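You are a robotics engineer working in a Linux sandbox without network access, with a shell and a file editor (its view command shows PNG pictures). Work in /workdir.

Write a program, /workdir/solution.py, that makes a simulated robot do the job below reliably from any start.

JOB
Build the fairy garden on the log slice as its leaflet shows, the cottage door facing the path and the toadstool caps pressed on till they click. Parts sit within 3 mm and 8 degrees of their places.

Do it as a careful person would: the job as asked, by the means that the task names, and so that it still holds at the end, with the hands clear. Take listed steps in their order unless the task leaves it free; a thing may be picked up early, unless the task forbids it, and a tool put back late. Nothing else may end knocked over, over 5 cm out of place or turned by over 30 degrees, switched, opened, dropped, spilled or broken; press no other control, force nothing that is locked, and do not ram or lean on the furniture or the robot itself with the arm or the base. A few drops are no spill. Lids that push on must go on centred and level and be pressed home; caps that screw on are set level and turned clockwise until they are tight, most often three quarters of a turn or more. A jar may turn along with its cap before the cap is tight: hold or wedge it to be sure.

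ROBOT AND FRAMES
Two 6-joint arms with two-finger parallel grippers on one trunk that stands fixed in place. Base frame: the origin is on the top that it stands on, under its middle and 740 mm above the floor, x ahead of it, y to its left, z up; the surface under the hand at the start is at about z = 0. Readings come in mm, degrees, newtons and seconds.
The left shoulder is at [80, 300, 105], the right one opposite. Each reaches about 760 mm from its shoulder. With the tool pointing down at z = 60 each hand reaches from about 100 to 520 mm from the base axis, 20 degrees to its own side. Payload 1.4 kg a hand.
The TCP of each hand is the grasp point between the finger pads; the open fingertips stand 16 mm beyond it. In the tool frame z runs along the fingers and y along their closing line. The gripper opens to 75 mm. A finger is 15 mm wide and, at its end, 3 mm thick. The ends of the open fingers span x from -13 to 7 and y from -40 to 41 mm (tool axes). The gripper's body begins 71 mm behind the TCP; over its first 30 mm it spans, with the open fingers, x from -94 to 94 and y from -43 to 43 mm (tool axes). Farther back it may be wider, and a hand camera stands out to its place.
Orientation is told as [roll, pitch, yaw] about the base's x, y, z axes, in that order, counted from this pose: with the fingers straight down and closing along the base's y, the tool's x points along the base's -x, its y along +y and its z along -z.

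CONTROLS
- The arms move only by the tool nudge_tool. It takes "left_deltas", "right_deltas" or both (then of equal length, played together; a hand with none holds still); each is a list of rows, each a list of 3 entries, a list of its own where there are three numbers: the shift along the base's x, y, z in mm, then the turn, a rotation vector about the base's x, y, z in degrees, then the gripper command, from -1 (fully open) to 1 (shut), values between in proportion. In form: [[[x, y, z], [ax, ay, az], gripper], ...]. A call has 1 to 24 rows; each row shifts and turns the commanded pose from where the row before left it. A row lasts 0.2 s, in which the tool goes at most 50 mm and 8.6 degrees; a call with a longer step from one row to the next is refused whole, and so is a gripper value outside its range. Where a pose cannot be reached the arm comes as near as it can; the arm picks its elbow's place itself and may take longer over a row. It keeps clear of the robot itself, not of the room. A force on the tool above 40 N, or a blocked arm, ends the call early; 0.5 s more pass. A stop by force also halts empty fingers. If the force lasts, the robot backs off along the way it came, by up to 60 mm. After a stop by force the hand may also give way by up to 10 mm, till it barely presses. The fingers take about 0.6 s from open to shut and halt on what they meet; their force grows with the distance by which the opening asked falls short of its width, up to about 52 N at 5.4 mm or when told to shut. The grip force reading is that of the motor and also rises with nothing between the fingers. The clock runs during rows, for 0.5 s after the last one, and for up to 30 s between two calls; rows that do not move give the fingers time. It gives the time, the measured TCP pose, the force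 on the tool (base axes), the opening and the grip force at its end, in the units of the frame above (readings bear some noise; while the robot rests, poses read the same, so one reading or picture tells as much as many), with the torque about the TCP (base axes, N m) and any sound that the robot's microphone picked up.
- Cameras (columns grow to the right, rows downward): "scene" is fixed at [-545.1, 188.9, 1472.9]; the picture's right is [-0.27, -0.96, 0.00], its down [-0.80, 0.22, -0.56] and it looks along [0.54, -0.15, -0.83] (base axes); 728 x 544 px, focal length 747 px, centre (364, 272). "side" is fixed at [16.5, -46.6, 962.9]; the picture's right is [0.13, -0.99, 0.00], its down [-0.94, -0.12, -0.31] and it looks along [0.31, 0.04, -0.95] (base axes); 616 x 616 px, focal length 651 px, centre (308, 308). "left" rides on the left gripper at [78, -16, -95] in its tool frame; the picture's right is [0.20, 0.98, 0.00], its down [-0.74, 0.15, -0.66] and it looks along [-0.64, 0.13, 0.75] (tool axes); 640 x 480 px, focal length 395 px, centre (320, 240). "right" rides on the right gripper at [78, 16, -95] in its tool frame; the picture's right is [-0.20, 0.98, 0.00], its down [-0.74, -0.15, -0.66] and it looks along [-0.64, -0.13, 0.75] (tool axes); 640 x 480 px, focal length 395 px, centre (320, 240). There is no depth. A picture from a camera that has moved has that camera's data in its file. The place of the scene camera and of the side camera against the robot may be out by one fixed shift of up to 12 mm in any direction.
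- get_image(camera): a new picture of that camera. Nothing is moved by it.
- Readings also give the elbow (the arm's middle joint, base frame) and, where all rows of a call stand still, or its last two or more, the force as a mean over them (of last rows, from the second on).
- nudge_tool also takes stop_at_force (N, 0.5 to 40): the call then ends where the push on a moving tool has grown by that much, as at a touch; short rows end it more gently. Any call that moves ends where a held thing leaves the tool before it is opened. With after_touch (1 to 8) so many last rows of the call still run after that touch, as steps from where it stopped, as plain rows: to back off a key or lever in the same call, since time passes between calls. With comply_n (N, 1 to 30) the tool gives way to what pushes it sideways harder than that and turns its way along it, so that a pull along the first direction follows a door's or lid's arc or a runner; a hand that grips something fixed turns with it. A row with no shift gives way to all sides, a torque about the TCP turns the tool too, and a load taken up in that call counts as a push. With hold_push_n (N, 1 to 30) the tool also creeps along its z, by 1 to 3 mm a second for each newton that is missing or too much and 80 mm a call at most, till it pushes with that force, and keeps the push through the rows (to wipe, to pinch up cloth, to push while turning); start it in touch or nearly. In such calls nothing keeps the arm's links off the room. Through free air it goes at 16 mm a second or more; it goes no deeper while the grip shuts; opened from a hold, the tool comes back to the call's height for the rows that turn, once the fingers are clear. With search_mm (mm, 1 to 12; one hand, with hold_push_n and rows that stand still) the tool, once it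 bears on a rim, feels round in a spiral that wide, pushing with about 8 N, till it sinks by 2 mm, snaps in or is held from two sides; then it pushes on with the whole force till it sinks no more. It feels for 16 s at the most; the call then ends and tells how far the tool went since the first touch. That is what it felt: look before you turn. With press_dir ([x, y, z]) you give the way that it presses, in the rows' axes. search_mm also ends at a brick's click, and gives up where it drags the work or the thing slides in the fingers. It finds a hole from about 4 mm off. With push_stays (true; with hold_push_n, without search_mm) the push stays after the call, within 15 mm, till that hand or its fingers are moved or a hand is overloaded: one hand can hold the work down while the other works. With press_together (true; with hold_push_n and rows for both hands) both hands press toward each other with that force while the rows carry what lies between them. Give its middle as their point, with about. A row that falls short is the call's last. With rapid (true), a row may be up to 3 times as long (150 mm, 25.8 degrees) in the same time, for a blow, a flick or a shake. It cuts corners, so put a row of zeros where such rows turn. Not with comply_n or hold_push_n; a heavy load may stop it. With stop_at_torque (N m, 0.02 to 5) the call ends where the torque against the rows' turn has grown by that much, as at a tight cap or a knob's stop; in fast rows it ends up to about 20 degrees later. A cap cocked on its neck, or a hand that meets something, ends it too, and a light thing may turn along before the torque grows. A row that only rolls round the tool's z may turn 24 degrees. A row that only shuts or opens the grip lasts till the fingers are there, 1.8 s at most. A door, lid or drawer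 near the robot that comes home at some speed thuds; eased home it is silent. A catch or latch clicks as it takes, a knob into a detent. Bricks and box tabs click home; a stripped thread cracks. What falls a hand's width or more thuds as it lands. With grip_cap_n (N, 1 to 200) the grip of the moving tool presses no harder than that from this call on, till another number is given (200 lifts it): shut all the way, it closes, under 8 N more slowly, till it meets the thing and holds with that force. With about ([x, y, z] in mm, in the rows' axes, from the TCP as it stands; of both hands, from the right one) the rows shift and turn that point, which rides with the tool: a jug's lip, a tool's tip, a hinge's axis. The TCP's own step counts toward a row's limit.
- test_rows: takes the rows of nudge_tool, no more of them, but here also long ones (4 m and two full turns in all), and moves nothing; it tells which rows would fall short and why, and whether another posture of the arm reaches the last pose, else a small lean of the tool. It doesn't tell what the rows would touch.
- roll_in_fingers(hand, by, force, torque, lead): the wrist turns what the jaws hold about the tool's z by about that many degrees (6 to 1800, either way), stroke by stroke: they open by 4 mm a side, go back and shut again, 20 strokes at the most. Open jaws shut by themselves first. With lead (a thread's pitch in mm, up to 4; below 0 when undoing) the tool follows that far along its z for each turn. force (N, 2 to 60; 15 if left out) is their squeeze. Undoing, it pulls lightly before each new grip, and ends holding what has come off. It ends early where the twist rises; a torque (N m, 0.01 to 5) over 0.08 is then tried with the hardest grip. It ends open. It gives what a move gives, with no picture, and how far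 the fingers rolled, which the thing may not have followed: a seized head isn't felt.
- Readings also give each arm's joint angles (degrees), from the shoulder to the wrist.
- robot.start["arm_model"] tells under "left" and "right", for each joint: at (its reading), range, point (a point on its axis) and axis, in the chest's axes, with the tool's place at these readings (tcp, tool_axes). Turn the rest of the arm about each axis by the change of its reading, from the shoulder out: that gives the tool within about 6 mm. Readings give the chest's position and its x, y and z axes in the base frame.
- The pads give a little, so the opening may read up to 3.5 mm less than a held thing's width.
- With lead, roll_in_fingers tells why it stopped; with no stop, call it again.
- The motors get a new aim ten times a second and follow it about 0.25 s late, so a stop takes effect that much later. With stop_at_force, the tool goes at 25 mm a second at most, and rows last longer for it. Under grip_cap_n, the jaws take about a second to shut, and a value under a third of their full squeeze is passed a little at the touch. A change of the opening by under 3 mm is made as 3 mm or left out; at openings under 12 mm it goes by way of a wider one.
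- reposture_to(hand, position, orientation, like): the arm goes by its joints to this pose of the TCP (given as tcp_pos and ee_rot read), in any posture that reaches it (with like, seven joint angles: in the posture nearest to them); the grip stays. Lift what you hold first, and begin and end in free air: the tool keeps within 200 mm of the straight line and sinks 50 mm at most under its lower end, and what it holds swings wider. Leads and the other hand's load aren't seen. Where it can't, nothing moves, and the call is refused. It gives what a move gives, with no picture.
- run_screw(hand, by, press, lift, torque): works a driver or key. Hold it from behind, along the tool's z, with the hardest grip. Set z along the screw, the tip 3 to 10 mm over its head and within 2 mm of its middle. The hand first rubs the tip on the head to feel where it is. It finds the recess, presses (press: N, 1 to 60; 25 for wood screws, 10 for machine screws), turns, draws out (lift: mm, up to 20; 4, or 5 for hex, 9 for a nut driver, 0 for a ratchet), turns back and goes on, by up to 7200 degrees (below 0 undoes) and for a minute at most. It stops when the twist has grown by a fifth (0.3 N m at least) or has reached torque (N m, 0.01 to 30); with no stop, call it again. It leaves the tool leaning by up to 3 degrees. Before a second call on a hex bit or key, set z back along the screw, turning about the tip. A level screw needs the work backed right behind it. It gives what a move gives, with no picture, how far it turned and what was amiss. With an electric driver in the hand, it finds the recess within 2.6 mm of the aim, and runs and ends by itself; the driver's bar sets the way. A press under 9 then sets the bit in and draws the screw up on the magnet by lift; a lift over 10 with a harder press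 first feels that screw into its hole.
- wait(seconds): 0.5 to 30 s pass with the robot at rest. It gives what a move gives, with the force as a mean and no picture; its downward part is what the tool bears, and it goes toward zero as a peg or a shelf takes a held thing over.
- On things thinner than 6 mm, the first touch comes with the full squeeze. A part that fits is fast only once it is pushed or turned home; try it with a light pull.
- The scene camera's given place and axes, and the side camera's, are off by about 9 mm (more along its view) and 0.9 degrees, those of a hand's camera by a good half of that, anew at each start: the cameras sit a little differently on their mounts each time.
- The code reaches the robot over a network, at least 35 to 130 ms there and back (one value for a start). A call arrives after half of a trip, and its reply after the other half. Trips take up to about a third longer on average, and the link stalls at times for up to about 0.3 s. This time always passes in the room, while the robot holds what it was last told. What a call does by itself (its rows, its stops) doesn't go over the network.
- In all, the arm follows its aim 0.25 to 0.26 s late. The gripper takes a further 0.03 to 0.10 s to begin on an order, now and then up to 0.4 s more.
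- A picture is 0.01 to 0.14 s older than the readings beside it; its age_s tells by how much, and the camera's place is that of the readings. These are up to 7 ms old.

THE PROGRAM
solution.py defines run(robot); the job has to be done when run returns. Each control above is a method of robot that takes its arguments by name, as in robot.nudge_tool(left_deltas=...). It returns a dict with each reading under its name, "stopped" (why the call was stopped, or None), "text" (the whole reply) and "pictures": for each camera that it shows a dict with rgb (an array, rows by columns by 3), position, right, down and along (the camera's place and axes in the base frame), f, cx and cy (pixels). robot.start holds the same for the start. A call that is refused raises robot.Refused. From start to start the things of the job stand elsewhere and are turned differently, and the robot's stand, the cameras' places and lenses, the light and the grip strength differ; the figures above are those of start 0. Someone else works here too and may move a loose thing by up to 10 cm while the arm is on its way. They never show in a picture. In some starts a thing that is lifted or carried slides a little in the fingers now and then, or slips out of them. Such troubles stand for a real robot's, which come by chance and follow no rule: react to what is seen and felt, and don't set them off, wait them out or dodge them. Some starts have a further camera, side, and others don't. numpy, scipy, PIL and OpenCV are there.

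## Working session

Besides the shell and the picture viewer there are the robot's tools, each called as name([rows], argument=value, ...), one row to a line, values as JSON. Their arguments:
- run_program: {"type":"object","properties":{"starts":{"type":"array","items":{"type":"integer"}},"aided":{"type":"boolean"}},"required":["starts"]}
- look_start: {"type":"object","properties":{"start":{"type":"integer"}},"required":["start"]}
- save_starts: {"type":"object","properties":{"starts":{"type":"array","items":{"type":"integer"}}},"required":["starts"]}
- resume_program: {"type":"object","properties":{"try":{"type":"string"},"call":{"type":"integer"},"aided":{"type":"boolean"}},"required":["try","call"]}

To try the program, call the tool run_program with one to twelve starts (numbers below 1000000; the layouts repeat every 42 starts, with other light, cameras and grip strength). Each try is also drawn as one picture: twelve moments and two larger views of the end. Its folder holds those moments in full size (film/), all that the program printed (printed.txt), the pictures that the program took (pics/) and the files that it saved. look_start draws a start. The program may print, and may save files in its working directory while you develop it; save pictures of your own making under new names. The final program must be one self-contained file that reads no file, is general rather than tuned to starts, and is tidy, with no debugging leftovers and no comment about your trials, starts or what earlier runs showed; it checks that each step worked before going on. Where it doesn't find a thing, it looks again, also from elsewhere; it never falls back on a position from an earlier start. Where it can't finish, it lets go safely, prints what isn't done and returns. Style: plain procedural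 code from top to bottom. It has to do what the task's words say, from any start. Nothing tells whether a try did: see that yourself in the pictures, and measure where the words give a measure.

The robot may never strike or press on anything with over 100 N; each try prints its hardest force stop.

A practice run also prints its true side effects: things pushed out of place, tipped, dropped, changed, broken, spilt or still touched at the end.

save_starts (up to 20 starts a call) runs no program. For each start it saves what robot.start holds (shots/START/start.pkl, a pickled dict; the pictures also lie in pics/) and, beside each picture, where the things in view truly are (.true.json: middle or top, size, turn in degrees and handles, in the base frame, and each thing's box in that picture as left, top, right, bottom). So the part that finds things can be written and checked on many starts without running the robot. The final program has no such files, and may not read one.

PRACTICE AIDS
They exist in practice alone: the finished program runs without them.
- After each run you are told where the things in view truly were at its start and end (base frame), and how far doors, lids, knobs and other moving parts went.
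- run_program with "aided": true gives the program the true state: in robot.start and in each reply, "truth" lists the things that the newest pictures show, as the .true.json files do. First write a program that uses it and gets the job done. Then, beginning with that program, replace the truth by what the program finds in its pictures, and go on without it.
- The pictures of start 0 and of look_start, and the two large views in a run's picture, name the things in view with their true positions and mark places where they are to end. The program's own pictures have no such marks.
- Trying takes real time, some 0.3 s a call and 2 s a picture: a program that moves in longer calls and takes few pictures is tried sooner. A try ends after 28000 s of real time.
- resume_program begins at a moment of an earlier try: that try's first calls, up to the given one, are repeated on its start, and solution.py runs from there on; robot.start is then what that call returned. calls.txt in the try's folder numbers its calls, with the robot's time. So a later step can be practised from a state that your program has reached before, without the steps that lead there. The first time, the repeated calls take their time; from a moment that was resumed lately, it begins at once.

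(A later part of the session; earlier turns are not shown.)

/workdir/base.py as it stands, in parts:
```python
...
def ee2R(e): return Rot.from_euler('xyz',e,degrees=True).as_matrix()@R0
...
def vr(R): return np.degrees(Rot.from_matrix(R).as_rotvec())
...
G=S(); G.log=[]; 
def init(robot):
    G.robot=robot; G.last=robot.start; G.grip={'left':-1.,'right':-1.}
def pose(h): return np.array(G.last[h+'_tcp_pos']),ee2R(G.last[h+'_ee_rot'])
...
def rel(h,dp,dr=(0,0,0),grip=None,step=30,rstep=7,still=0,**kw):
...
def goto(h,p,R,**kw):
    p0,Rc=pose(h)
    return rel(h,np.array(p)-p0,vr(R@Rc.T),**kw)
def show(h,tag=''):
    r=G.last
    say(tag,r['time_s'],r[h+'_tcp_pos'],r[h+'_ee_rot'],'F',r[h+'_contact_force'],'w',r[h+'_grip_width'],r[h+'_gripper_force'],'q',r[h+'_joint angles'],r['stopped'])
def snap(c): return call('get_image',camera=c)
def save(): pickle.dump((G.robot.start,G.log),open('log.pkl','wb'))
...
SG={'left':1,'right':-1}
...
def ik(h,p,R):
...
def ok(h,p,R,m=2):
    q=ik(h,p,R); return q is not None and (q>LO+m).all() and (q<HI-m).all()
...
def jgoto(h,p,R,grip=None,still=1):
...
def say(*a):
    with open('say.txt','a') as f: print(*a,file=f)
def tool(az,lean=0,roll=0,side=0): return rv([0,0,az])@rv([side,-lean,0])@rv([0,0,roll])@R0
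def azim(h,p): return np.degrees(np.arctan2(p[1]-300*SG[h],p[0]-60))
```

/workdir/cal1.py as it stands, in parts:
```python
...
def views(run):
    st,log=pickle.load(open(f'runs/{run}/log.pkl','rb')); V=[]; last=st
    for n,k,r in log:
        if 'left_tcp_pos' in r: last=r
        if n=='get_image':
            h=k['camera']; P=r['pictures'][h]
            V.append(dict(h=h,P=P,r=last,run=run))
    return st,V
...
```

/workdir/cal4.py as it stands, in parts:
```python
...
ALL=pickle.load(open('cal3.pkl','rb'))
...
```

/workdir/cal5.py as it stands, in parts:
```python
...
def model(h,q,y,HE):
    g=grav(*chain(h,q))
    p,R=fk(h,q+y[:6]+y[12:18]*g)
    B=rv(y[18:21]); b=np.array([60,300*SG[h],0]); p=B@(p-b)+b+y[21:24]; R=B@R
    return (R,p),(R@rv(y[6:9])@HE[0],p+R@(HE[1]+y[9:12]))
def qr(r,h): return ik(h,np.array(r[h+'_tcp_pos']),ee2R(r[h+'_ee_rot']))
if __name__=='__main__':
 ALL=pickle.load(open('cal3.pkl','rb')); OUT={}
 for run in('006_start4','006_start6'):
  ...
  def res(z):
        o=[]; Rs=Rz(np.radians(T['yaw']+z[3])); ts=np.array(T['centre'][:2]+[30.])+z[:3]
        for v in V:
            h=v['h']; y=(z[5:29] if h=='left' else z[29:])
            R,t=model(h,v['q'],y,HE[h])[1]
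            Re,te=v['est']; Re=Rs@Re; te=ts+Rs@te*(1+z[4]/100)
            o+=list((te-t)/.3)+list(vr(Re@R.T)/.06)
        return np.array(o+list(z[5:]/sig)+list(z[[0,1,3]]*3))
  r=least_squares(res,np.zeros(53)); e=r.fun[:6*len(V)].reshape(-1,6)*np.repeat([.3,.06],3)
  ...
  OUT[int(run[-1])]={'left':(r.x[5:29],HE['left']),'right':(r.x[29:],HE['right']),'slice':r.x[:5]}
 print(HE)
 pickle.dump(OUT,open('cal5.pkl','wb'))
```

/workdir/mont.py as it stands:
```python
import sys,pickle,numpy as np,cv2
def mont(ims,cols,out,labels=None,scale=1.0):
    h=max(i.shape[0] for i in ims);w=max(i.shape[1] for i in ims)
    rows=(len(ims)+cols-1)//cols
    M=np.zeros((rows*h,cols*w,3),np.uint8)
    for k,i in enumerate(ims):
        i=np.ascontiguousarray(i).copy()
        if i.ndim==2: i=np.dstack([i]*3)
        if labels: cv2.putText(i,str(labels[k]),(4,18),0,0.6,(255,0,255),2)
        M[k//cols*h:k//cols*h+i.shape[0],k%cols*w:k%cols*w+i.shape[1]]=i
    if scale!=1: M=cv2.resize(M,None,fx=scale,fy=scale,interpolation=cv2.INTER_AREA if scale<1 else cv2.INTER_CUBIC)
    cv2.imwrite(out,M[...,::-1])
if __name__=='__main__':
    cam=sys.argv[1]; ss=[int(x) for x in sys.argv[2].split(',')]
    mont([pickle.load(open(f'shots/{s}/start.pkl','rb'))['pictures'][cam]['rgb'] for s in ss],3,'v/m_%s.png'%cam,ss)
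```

```bash
cd /workdir; python3 - <<'E'
s=open('cal5.py').read()
s=s.replace("+[30.])+z[:3]","+[38.])+z[:3]").replace("list(z[[0,1,3]]*3))","list(z[[0,1,3]]*3)+[z[2]*100]+list((z[11:17]-FX[(int(run[-1]),'left')])/FS)+list((z[35:41]-FX[(int(run[-1]),'right')])/FS))").replace(" ALL=pickle"," FX=pickle.load(open('fing2.pkl','rb'))[1]; FS=np.array([.1,.1,.1,.15,.15,.15])\n ALL=pickle").replace(" print(HE)\n","")
open('cal5.py','w').write(s)
E
python3 cal5.py
python3 - <<'E'
import pickle,numpy as np,inspect,cal4,cal5
C=pickle.load(open('/workdir/cal5.pkl','rb'))
s=inspect.getsource(cal4.chain)+inspect.getsource(cal4.grav)+inspect.getsource(cal5.model)+inspect.getsource(cal5.qr)
s+='CAL={'+','.join(f"{k}:{{"+','.join(f"'{h}':(np.array({C[k][h][0].round(4).tolist()}),(np.array({C[k][h][1][0].round(6).tolist()}),np.array({C[k][h][1][1].round(3).tolist()})))" for h in('left','right'))+'}' for k in C)+'}\n'
s+='''
def tp(h):
    R,p=model(h,qr(G.last,h),*G.cal[h])[0]; return p,R
def inv(h,p,R):
    a,A=np.array(p,float),R
    for i in range(5):
        q=ik(h,a,A)
        if q is None: return a,A
        Rt,pt=model(h,q,*G.cal[h])[0]; a=a+p-pt; A=R@Rt.T@A
    return a,A
def tgo(h,p,R,grip=None): jgoto(h,*inv(h,p,R),grip=grip)
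def lin(h,p,R,tol=.5,n=5,**kw):
    a,A=inv(h,p,R)
    for i in range(n):
        r=goto(h,a,A,**kw)
        if r['stopped'] or np.linalg.norm(pose(h)[0]-a)<tol: break
    say('lin',i,(tp(h)[0]-p).round(1),vr(tp(h)[1]@R.T).round(1),r[h+'_contact_force'],r['stopped'])
def grip(h,w,**kw): return rel(h,[0,0,0],grip=1-w/37.5,still=2,**kw)
def best(h,p,yaws,lean):
    o=[]
    for y in yaws:
        R=tool(y,lean); a,A=inv(h,np.array(p)+[0,0,45],R)
        if ok(h,a,A) and ok(h,*inv(h,np.array(p),R)): o.append((abs(ik(h,a,A)[5]),y))
    return tool(min(o)[1],lean)
'''
open('/workdir/off.py','w').write(s)
E
cat > e4.py <<'E'
def run(robot):
    init(robot); G.cal=CAL[6]
    home={h:(np.array([300,330*SG[h],190.]),ee2R([0,-15,0])) for h in SG}
    for h in SG: jgoto(h,*home[h])
    T=robot.start['truth']
    for h,name,k,z,w,yaws in (('right','cottage roof',0,29,75,(0,180)),('right','fairy cottage',0,55,75,(0,90,180,270)),('right','picket fence',0,48,72,(90,270)),('right','rose arch',0,70,72,(90,270)),
            ('left','chimney pot',0,31,40,None),('left','toadstool stem',2,38,40,None),('left','toadstool cap',0,18,55,None),('left','toy lantern',0,80,40,None)):
        o='left' if h=='right' else 'right'
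        t=[t for t in T if t['name']==name][k]; p=np.array(t['centre'][:2]+[z*1.])
        R=best(h,p,[t['yaw']+y for y in yaws] if yaws else [azim(h,p)],10)
        say(name); tgo(h,p+[0,0,max(55,125-z)],R,grip=1-w/37.5); lin(h,p+[0,0,45],R); snap(h); lin(h,p,R,step=10); snap(h)
        grip(h,0); show(h,'gripped'); snap(h); lin(h,p+[0,0,max(55,125-z)],R,n=1,step=10); show(h); snap(h)
        c=np.array([330,-50*SG[o],185.]); 
        a=azim(o,c); d=np.array([np.cos(np.radians(a)),np.sin(np.radians(a)),0])
        Ro=tool(a,62); tgo(o,c-215*(Ro@np.array([-.45,.1*SG[o],.89]))-Ro@[78,-16*SG[o],-95],Ro); show(o)
        for lean,roll in ((20,0),(20,60*SG[h]),(20,-60*SG[h]),(75,0)):
            tgo(h,c,tool(azim(h,c),lean,roll)); show(h); snap(o)
        snap(h)
        jgoto(o,*home[o]); tgo(h,p+[0,0,max(55,125-z)],R); lin(h,p+[0,0,20],R); lin(h,p+[0,0,.5],R,step=5,n=2); grip(h,w); lin(h,p+[0,0,max(55,125-z)],R,n=1,step=10); jgoto(h,*home[h])
        save()
E
cat base.py off.py e4.py > solution.py
```

```text
rms [0.41 0.34 0.16 0.04 0.03 0.1 ] slice [ 0.01 -0.01  0.   -0.12 -1.39] [0.33 0.33 0.01 0.27 0.07]
   dq [ 0.17  0.24  0.5  -3.11  0.23 -0.64] he [-0.01 -0.23  0.61 -4.2  -3.3   0.13] sag [0.   0.04 0.02 0.23 1.12 0.  ] base [ 0.2 -1.3 -0.  -6.4 -0.4  0.5]
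   dq [ 0.32 -0.61 -0.17  0.57  1.6  -2.8 ] he [-0.38  0.05 -0.07 -2.62  4.94  1.53] sag [0.   0.03 0.02 0.43 0.8  0.  ] base [-0.3 -0.2  0.1  3.6  3.7 -2. ]
   dq [0.5  0.15 0.32 0.18 0.07 0.09] he [0.02 0.02 0.07 0.1  0.13 0.14] sag [0.01 0.01 0.04 0.08 0.19 0.01] base [0.1 0.1 0.5 1.7 1.5 0.9]
rms [0.36 0.34 0.16 0.04 0.05 0.11] slice [-0.04 -0.01  0.    0.15 -1.23] [0.33 0.33 0.01 0.27 0.07]
   dq [ 0.07  0.48 -0.31  1.85 -0.59  3.88] he [ 0.1  -0.27  0.11  1.7  -0.03 -5.55] sag [-0.    0.04  0.01  0.47  1.26 -0.  ] base [ 0.1 -1.3 -0.  10.1  4.2 -3.8]
   dq [ 0.15 -0.41  0.2   0.02  1.17  2.42] he [-0.08  0.01 -0.18 -2.23 -4.33  4.33] sag [0.   0.04 0.01 0.54 0.64 0.  ] base [-0.4 -0.7  0.   2.7  0.  -1.7]
   dq [0.5  0.15 0.32 0.18 0.07 0.09] he [0.02 0.02 0.07 0.1  0.13 0.14] sag [0.01 0.01 0.04 0.08 0.19 0.01] base [0.1 0.1 0.5 1.7 1.4 0.9]
```

run_program(starts=[6], aided=true)

```text
start 6: the program ran to its end; ended at 402 s after 293 calls; force stops 0; side effects: none; picture: runs/008_start6/film.png
truly, at the start (base frame, mm): log slice middle [332.0, 40.0, 23.0], turned -90.0 degrees; fairy cottage middle [148.0, -33.0, 30.0], turned 111.0 degrees; cottage roof middle [147.0, -140.0, 19.0], turned -141.0 degrees; chimney pot middle [405.0, 189.0, 17.0], turned 147.0 degrees; toy lantern middle [201.0, 399.0, 49.0], turned -99.0 degrees; toadstool stem middle [460.0, 222.0, 24.0], turned 151.0 degrees; toadstool stem middle [461.0, 377.0, 24.0], turned 143.0 degrees; toadstool stem middle [395.0, 372.0, 24.0], turned 49.0 degrees; picket fence middle [314.0, -177.0, 31.0], turned -71.0 degrees; picket fence middle [356.0, -163.0, 31.0], turned -71.0 degrees; rose arch middle [398.0, -149.0, 50.0], turned -71.0 degrees; toadstool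 cap middle [289.0, 246.0, 10.0], turned -138.0 degrees; toadstool cap middle [418.0, 281.0, 10.0], turned -66.0 degrees; toadstool cap middle [156.0, 172.0, 10.0], turned -96.0 degrees; fence holder middle [356.0, -163.0, 10.0], turned -71.0 degrees; peg holder middle [188.0, 316.0, 10.0], turned -99.0 degrees
truly, at the end (base frame, mm): log slice middle [332.0, 40.0, 23.0], turned -90.0 degrees; fairy cottage middle [147.0, -34.0, 30.0], turned 111.0 degrees; cottage roof middle [153.0, -147.0, 19.0], turned -140.0 degrees; chimney pot middle [404.0, 190.0, 17.0], turned 147.0 degrees; toy lantern middle [201.0, 400.0, 49.0], turned -99.0 degrees; toadstool stem middle [460.0, 222.0, 24.0], turned 151.0 degrees; toadstool stem middle [461.0, 377.0, 24.0], turned 143.0 degrees; toadstool stem middle [394.0, 373.0, 24.0], turned 48.0 degrees; picket fence middle [314.0, -177.0, 31.0], turned -72.0 degrees; picket fence middle [356.0, -163.0, 31.0], turned -71.0 degrees; rose arch middle [398.0, -148.0, 50.0], turned -71.0 degrees; toadstool cap middle [289.0, 246.0, 10.0], turned -137.0 degrees; toadstool cap middle [418.0, 281.0, 10.0], turned -66.0 degrees; toadstool cap middle [156.0, 172.0, 10.0], turned -96.0 degrees; peg holder middle [188.0, 316.0, 10.0], turned -99.0 degrees; fence holder middle [356.0, -163.0, 10.0], turned -71.0 degrees
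```

```bash
cd /workdir; grep -n "^lin\|^grip\|^[a-z]* [a-z]*$\|STOP" runs/008_start6/say.txt | cut -c1-130 | head -32; python3 -c "
from mont import *
from cal1 import views
st,V=views('008_start6'); print(len(V))
ims=[v['P']['rgb'][::-1,::-1] for v in V]
o=[]
for p in range(8):
    for k in (1,3,8): o.append(ims[p*9+k][130:430,170:470])
    for k in (4,5,7): o.append(ims[p*9+k][170:470,150:450])
mont(o,6,'v/a.png',scale=.8)
"
```

```text
1:cottage roof
2:lin 1 [-0.3  0.3 -0.1] [-0.   0.1  0.1] [-0.6, -0.1, 0.4] None
3:lin 1 [-0.  -0.1 -0.3] [ 0.   0.  -0.2] [0.4, 0.3, -0.3] None
4:gripped 13.9 [144.2, -139.0, 31.0] [1.3, -9.6, 41.1] F [-0.2, 0.2, 0.3] w 53.4 59.0 q [59.8, -16.6, 0.0, 139.5, 47.6, 91.9, 18.4
5:lin 0 [-1.  -0.1 -0.9] [-0.4  0.4  0. ] [-0.6, 0.1, -0.4] None
12:lin 4 [ 0.1 -0.1 -0.6] [-0.1  0.1 -0. ] [-0.1, 0.2, -0.7] None
13:lin 1 [ 0.3 -0.3 -0.8] [-0.1  0.1  0.2] [0.3, 1.3, 0.5] None
14:lin 0 [ 0.7  1.2 -1.7] [ 0.2 -0.1  0.1] [-0.1, 0.4, 0.1] None
15:fairy cottage
16:lin 4 [ 0.2 -0.7 -0.3] [-0.1  0.1  0. ] [-0.6, -0.2, -0.4] None
17:lin 4 [ 0.5  0.4 -0. ] [-0. -0. -0.] [-0.9, 0.2, -0.8] None
18:gripped 72.1 [146.0, -29.9, 58.3] [0.8, -11.6, 113.1] F [-0.3, -0.5, -0.3] w 43.2 59.3 q [73.2, 3.8, 0.0, 114.9, 52.9, 82.0, -3
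19:lin 0 [ 0.2 -2.1 -3.6] [-0.5  0.1 -0.2] [-0.2, -0.2, -0.3] None
26:lin 4 [ 0.2 -0.4 -0.9] [-0.1  0.  -0.1] [-0.1, 0.2, -0.1] None
27:lin 1 [ 0.1 -0.4 -0.1] [0.1 0.1 0.3] [-0.5, -0.7, 0.1] None
28:lin 0 [-0.1 -0.3 -2.2] [-0.3  0.2  0.1] [-0.1, 0.1, -1.1] None
29:picket fence
30:lin 2 [ 0.4 -0.2 -0. ] [-0.1  0.2 -0.1] [-1.6, -0.1, -0.3] None
31:lin 4 [-0.   0.5 -0.9] [0.2 0.3 0.1] [-0.5, -0.7, -0.1] None
32:gripped 109.7 [313.3, -175.0, 47.6] [1.4, -9.6, 21.4] F [-0.6, -0.1, -0.6] w 51.0 58.4 q [25.2, 5.4, 0.0, 115.9, 49.1, 89.2, 3.
33:lin 0 [-1.2 -0.7 -1.4] [-0.   0.3 -0.2] [1.2, 0.6, -1.0] None
40:lin 4 [0.6 0.5 0.1] [ 0.1 -0.  -0.2] [-0.1, 0.5, -0.1] None
41:lin 1 [-0.  -0.7 -1.4] [-0.   0.2  0. ] [1.2, 1.9, 1.6] None
42:lin 0 [-0.7 -1.5 -4.1] [-0.3  0.5  0. ] [1.3, 0.3, -0.9] None
43:rose arch
44:lin 2 [ 0.1 -0.3 -0.2] [ 0.   0.1 -0.1] [-0.4, 0.0, -0.7] None
45:lin 4 [ 0.  -0.5 -0.4] [0.1 0.1 0.1] [-0.6, 0.5, -0.3] None
46:gripped 159.8 [396.8, -148.7, 69.1] [1.5, -9.7, 21.3] F [2.4, 1.3, 0.1] w 51.0 58.7 q [23.4, 22.7, 0.0, 89.0, 58.5, 88.8, 2.1] 
47:lin 0 [ 0.2 -0.3 -1.4] [-0.   0.2  0. ] [-0.6, -0.4, -0.4] None
54:lin 4 [-0.  -0.5 -1.6] [0.1 0.2 0.3] [0.0, 0.5, 0.2] None
55:lin 1 [-0.9  0.2  0.7] [ 0.1 -0.1  0. ] [-1.2, -1.2, -0.6] None
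56:lin 0 [ 0.2 -0.2 -2.6] [ 0.1  0.1 -0. ] [-0.4, -0.1, -0.7] None
72
```

View /workdir/v/a.png

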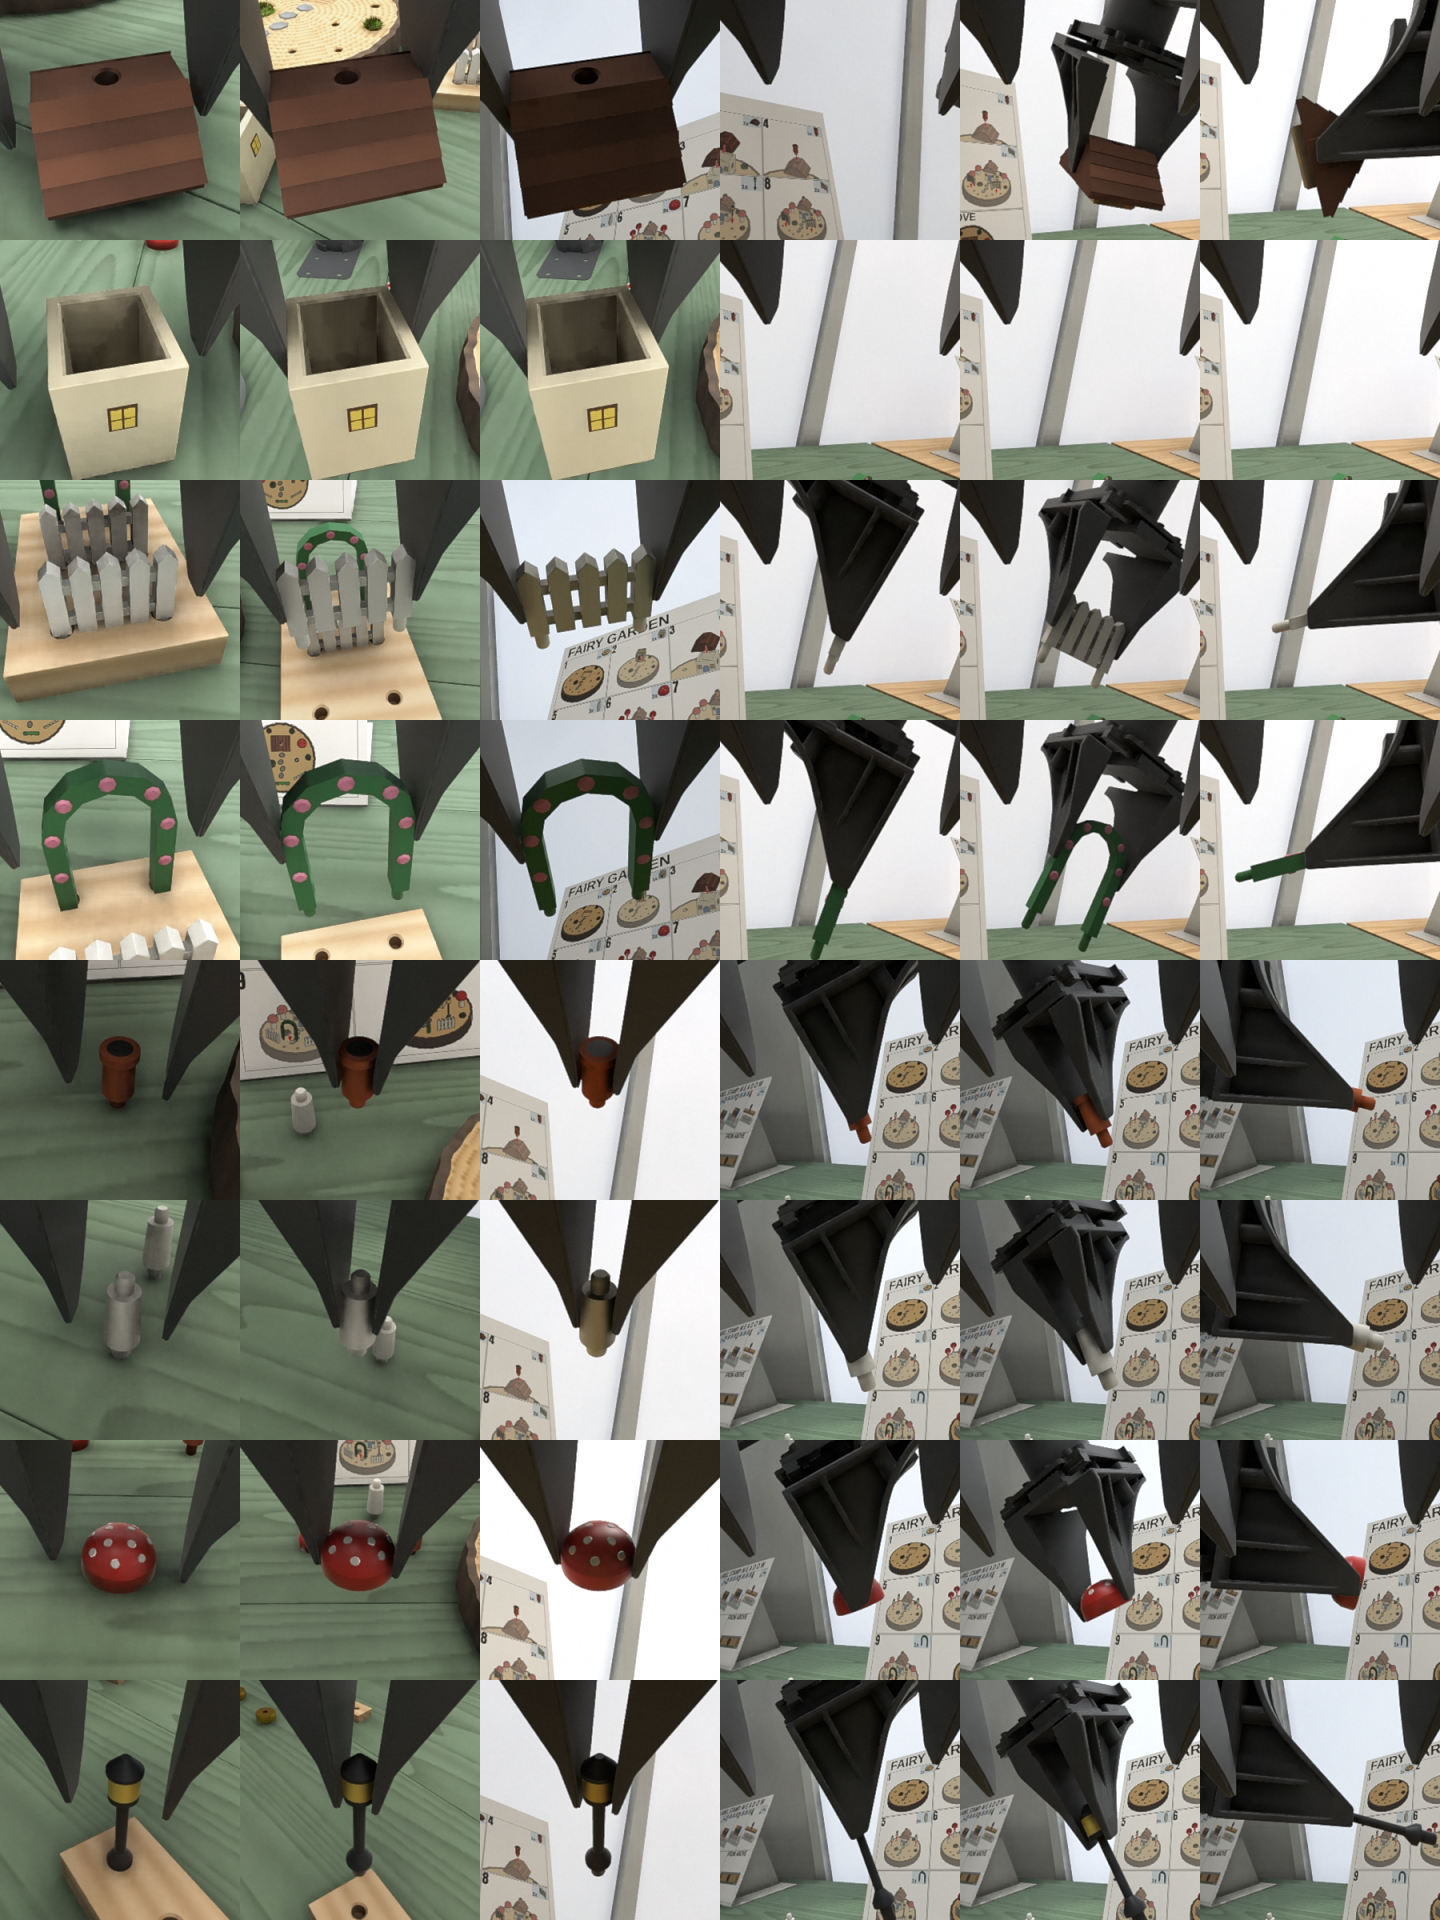

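```bash
cd /workdir; sed -n '5,11p;20,25p' runs/008_start6/say.txt | cut -c1-150; python3 -c "
from mont import *
from cal1 import views
st,log=pickle.load(open('runs/008_start6/log.pkl','rb'))
seen=set()
for i,(n,k,r) in enumerate(log):
    for key in r:
        if key not in st and key not in ('taken',) and 'allow' not in key and str(r[key])[:40] not in seen: seen.add(str(r[key])[:40]); print(i,key,str(r[key])[:200])
    if n=='get_image' and i<45:
        print(i,[(t['centre'],t['yaw'],t['tilt']) for t in r['truth'] if t['name']=='cottage roof'])
st,V=views('008_start6')
ims=[v['P']['rgb'][::-1,::-1] for v in V]
def c(im,x,y,r=60,g=.6): return cv2.resize((255*(im[y-r:y+r,x-r:x+r]/255.)**g).astype('u1'),(420,420),interpolation=cv2.INTER_CUBIC)
s41=pickle.load(open('shots/41/start.pkl','rb'))['pictures']['scene']
s42=pickle.load(open('shots/42/start.pkl','rb'))['pictures']['scene']
def at(P,p): L=np.array(p)-P['position']; z=L@P['along']; return c(P['rgb'],int(L@P['right']/z*P['f']+P['cx']),int(L@P['down']/z*P['f']+P['cy']),45,1)
mont([c(ims[7],310,360,85),c(ims[25],280,345,50),c(ims[34],235,355,55),at(s41,[607,-210,50]),c(ims[41],300,355,45),c(ims[50],300,375,50),c(ims[59],300,365,50),c(ims[70],380,355,65)],4,'v/a.png')
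"
```

```text
lin 0 [-1.  -0.1 -0.9] [-0.4  0.4  0. ] [-0.6, 0.1, -0.4] None
 16.7 [144.5, -139.6, 126.5] [1.5, -9.0, 41.2] F [-0.6, 0.1, -0.4] w 53.4 58.8 q [59.2, -19.3, 0.0, 119.3, 70.9, 91.3, 17.8] None
 20.1 [270.1, 16.9, 221.4] [5.9, -64.2, -59.2] F [1.2, -0.5, 0.3] w 75.1 0.0 q [54.5, -26.1, 0.0, 124.7, 17.1, 91.7, -2.0] None
 22.7 [276.3, -80.0, 181.2] [3.6, -7.6, 51.6] F [-13.2, -6.3, -3.0] w 53.4 59.6 q [44.1, 12.6, 0.0, 76.8, 83.5, 85.4, -7.5] None
 25.9 [360.2, -49.7, 180.6] [6.6, -19.1, -16.6] F [-4.2, -7.9, -2.7] w 53.4 58.8 q [39.8, 18.6, 0.0, 69.7, 75.4, 102.0, 53.6] None
 31.3 [363.3, -22.3, 199.1] [-9.3, -15.1, 97.3] F [1.4, -0.7, 0.3] w 53.4 58.8 q [44.7, 26.0, 0.0, 55.1, 82.4, 83.9, -50.4] None
 36.0 [322.3, -45.8, 184.3] [-8.0, -75.2, 53.9] F [0.4, 0.0, 0.8] w 53.4 58.3 q [43.5, -27.8, 0.0, 143.2, -10.8, 87.9, -2.7] None
 74.1 [146.7, -33.0, 124.4] [1.1, -11.2, 113.0] F [-0.2, -0.2, -0.3] w 43.2 59.2 q [73.0, 1.9, 0.0, 101.8, 68.4, 82.0, -39.6] None
 77.3 [274.0, 18.3, 223.0] [6.2, -63.3, -58.5] F [0.1, -1.1, 1.3] w 75.1 0.0 q [54.0, -25.2, 0.0, 123.1, 18.6, 92.1, -2.0] None
 78.1 [146.7, -32.9, 124.4] [1.1, -11.2, 113.0] F [-0.2, 0.5, -0.3] w 43.2 58.7 q [73.0, 1.9, 0.0, 101.8, 68.4, 82.0, -39.6] None
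 78.9 [146.7, -32.9, 124.4] [1.1, -11.2, 113.0] F [0.0, 0.1, -1.0] w 43.2 59.4 q [73.0, 1.9, 0.0, 101.8, 68.4, 82.0, -39.6] None
 79.8 [146.7, -32.9, 124.5] [1.1, -11.2, 113.0] F [-0.5, -0.4, -1.0] w 43.2 58.9 q [73.0, 1.9, 0.0, 101.8, 68.4, 82.0, -39.6] None
 80.6 [146.8, -32.6, 124.8] [1.0, -11.3, 113.0] F [0.0, 0.1, 0.6] w 43.2 59.0 q [73.0, 1.9, 0.0, 101.7, 68.4, 82.0, -39.6] None
5 [([147.0, -140.0, 19.0], -141.0, 0)]
8 [([147.0, -140.0, 19.0], -141.0, 0)]
9 left_mean force [0.3, -0.05, 0.29]
9 right_mean force [0.33, 0.04, 0.31]
10 [([147.0, -140.0, 19.0], -141.0, 0)]
12 [([146.0, -140.0, 114.0], -140.0, 1)]
15 [([272.0, -80.0, 171.0], -129.0, 4)]
17 [([363.0, -51.0, 170.0], 163.0, 12)]
19 [([364.0, -23.0, 188.0], -87.0, 10)]
21 [([327.0, -40.0, 178.0], -133.0, 65)]
22 [([327.0, -40.0, 177.0], -133.0, 65)]
32 left_mean force [-0.37, -0.42, -0.36]
32 right_mean force [-0.08, 0.02, -0.1]
41 [([153.0, -147.0, 19.0], -140.0, 0)]
48 left_mean force [-0.2, -0.17, -0.23]
48 right_mean force [0.0, -0.05, -0.14]
52 left hand out of reach, approached as far as the arm can row 13 (row 13: the arm would meet the other arm; short by 5.0 mm and 1.0 degrees)
53 right hand out of reach, approached as far as the arm can row 1 (row 1: the arm would meet the other arm; short by 16.0 mm and 6.0 degrees)
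71 left_mean force [-0.29, -0.39, -0.32]
71 right_mean force [0.43, 0.12, 0.36]
85 left_mean force [-0.06, -0.24, -0.29]
85 right_mean force [0.2, -0.2, -0.02]
108 left_mean force [0.12, 0.06, -0.2]
108 right_mean force [0.18, 0.01, 0.53]
122 left_mean force [0.07, 0.21, 0.07]
122 right_mean force [0.09, 0.07, 0.49]
145 left_mean force [0.0, -0.29, 0.07]
145 right_mean force [-0.81, -0.58, -0.58]
159 left_mean force [-0.6, -0.16, 0.18]
159 right_mean force [0.24, 0.12, 0.26]
182 left_mean force [0.31, -0.03, 0.23]
182 right_mean force [-0.02, -0.02, 0.0]
197 left_mean force [0.62, 0.05, -0.05]
197 right_mean force [0.17, -0.09, -0.38]
220 left_mean force [0.53, 0.11, 0.17]
220 right_mean force [0.07, -0.22, 0.32]
233 left_mean force [-0.06, -0.11, -0.29]
233 right_mean force [0.37, 0.06, 0.28]
256 left_mean force [0.23, -0.11, -0.04]
256 right_mean force [0.13, 0.04, -0.04]
267 left_mean force [-0.37, -0.5, 0.01]
267 right_mean force [0.17, 0.15, -0.16]
290 left_mean force [-0.09, 0.41, 0.45]
290 right_mean force [-0.12, 0.12, -0.17]
```

View /workdir/v/a.png

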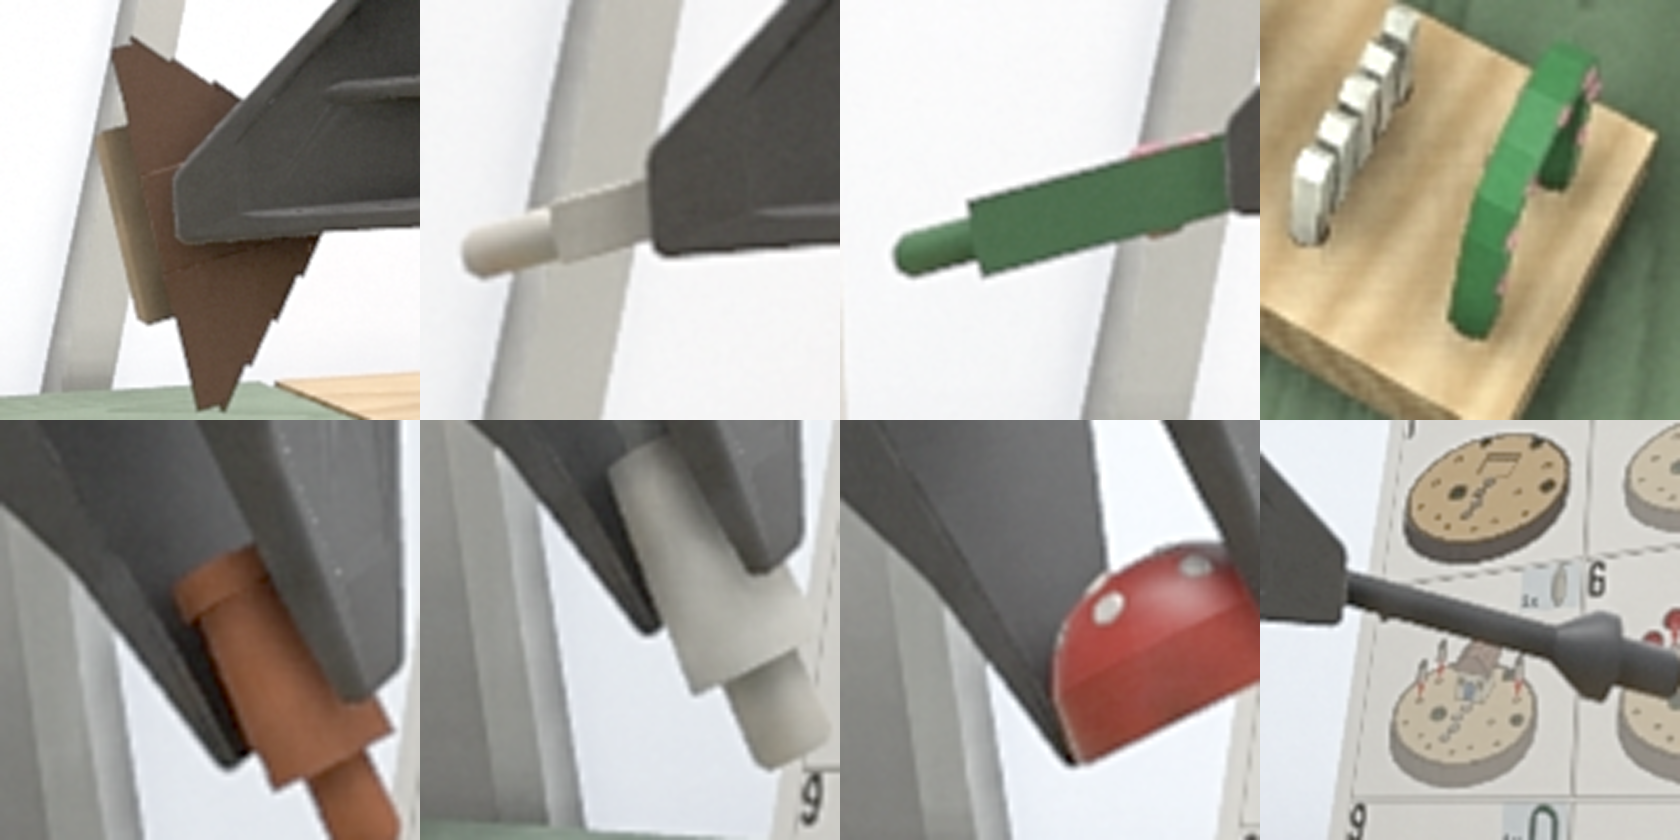

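```bash
cd /workdir
cat > col1.py <<'E'
import pickle,json,numpy as np,cv2
def feats(rgb):
    L=np.log(cv2.GaussianBlur(rgb.astype('f'),(0,0),.6)+6)
    F=np.dstack([L[...,0]-L[...,1],L[...,2]-L[...,1],L.mean(-1)])
    g=(F[...,0]<-.06)&(F[...,0]>-.45)&(F[...,1]<-.06)&(F[...,1]>-.45)&(F[...,0]+F[...,1]<-.25)&(F[...,2]>3.6)
    return F,np.median(F[g],0) if g.sum()>2000 else None,g.mean()
if __name__=='__main__':
  D={};TB=[]
  for s in range(60):
    st=pickle.load(open(f'shots/{s}/start.pkl','rb'))
    for c,P in st['pictures'].items():
        F,t,fr=feats(P['rgb'])
        if t is None or fr<.1: continue
        TB.append(t); F=F-t
        for th in json.load(open(f'shots/{s}/pics/000_{c}.true.json'))['things']:
            if 'box' not in th: continue
            l,tp,r,b=th['box']; X=F[tp:b+1,l:r+1].reshape(-1,3)
            if len(X)>150: D.setdefault(th['name'],[]).append(X[np.random.choice(len(X),300)])
  print(np.percentile(TB,[0,5,50,95,100],axis=0).round(2))
  ims=[]
  for n in ['toadstool stem','toadstool cap','chimney pot','cottage roof','fairy cottage','picket fence','rose arch','toy lantern','log slice','fairy garden leaflet']:
    X=np.concatenate(D[n]); col=[]
    for j,lo,hi in ((1,-1.2,.8),(2,-1.5,1.2)):
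        H=np.histogram2d(X[:,j],X[:,0],(120,150),((lo,hi),(-.8,1.7)))[0]; H=np.log1p(H); im=cv2.applyColorMap((H/H.max()*255).astype('u1')[::-1],cv2.COLORMAP_INFERNO); im=cv2.resize(im,None,fx=2,fy=2,interpolation=0)
        for a in (-.5,0,.5,1,1.5): cv2.line(im,(int((a+.8)*120),0),(int((a+.8)*120),240),(90,90,90) if a else (0,200,0),1)
        for a in (-1,-.5,0,.5,1): y=int(240-(a-lo)/(hi-lo)*240); cv2.line(im,(0,y),(300,y),(90,90,90) if a else (0,200,0),1)
        col.append(im)
    im=np.vstack(col); cv2.putText(im,n,(2,14),0,.5,(255,255,255),1); ims.append(im)
  cv2.imwrite('v/a.png',np.vstack([np.hstack(ims[:5]),np.hstack(ims[5:])]))
E
python3 col1.py
```

```text
[[-0.34 -0.33  4.39]
 [-0.19 -0.27  4.51]
 [-0.13 -0.21  4.73]
 [-0.08 -0.17  5.04]
 [-0.07 -0.07  5.18]]
```

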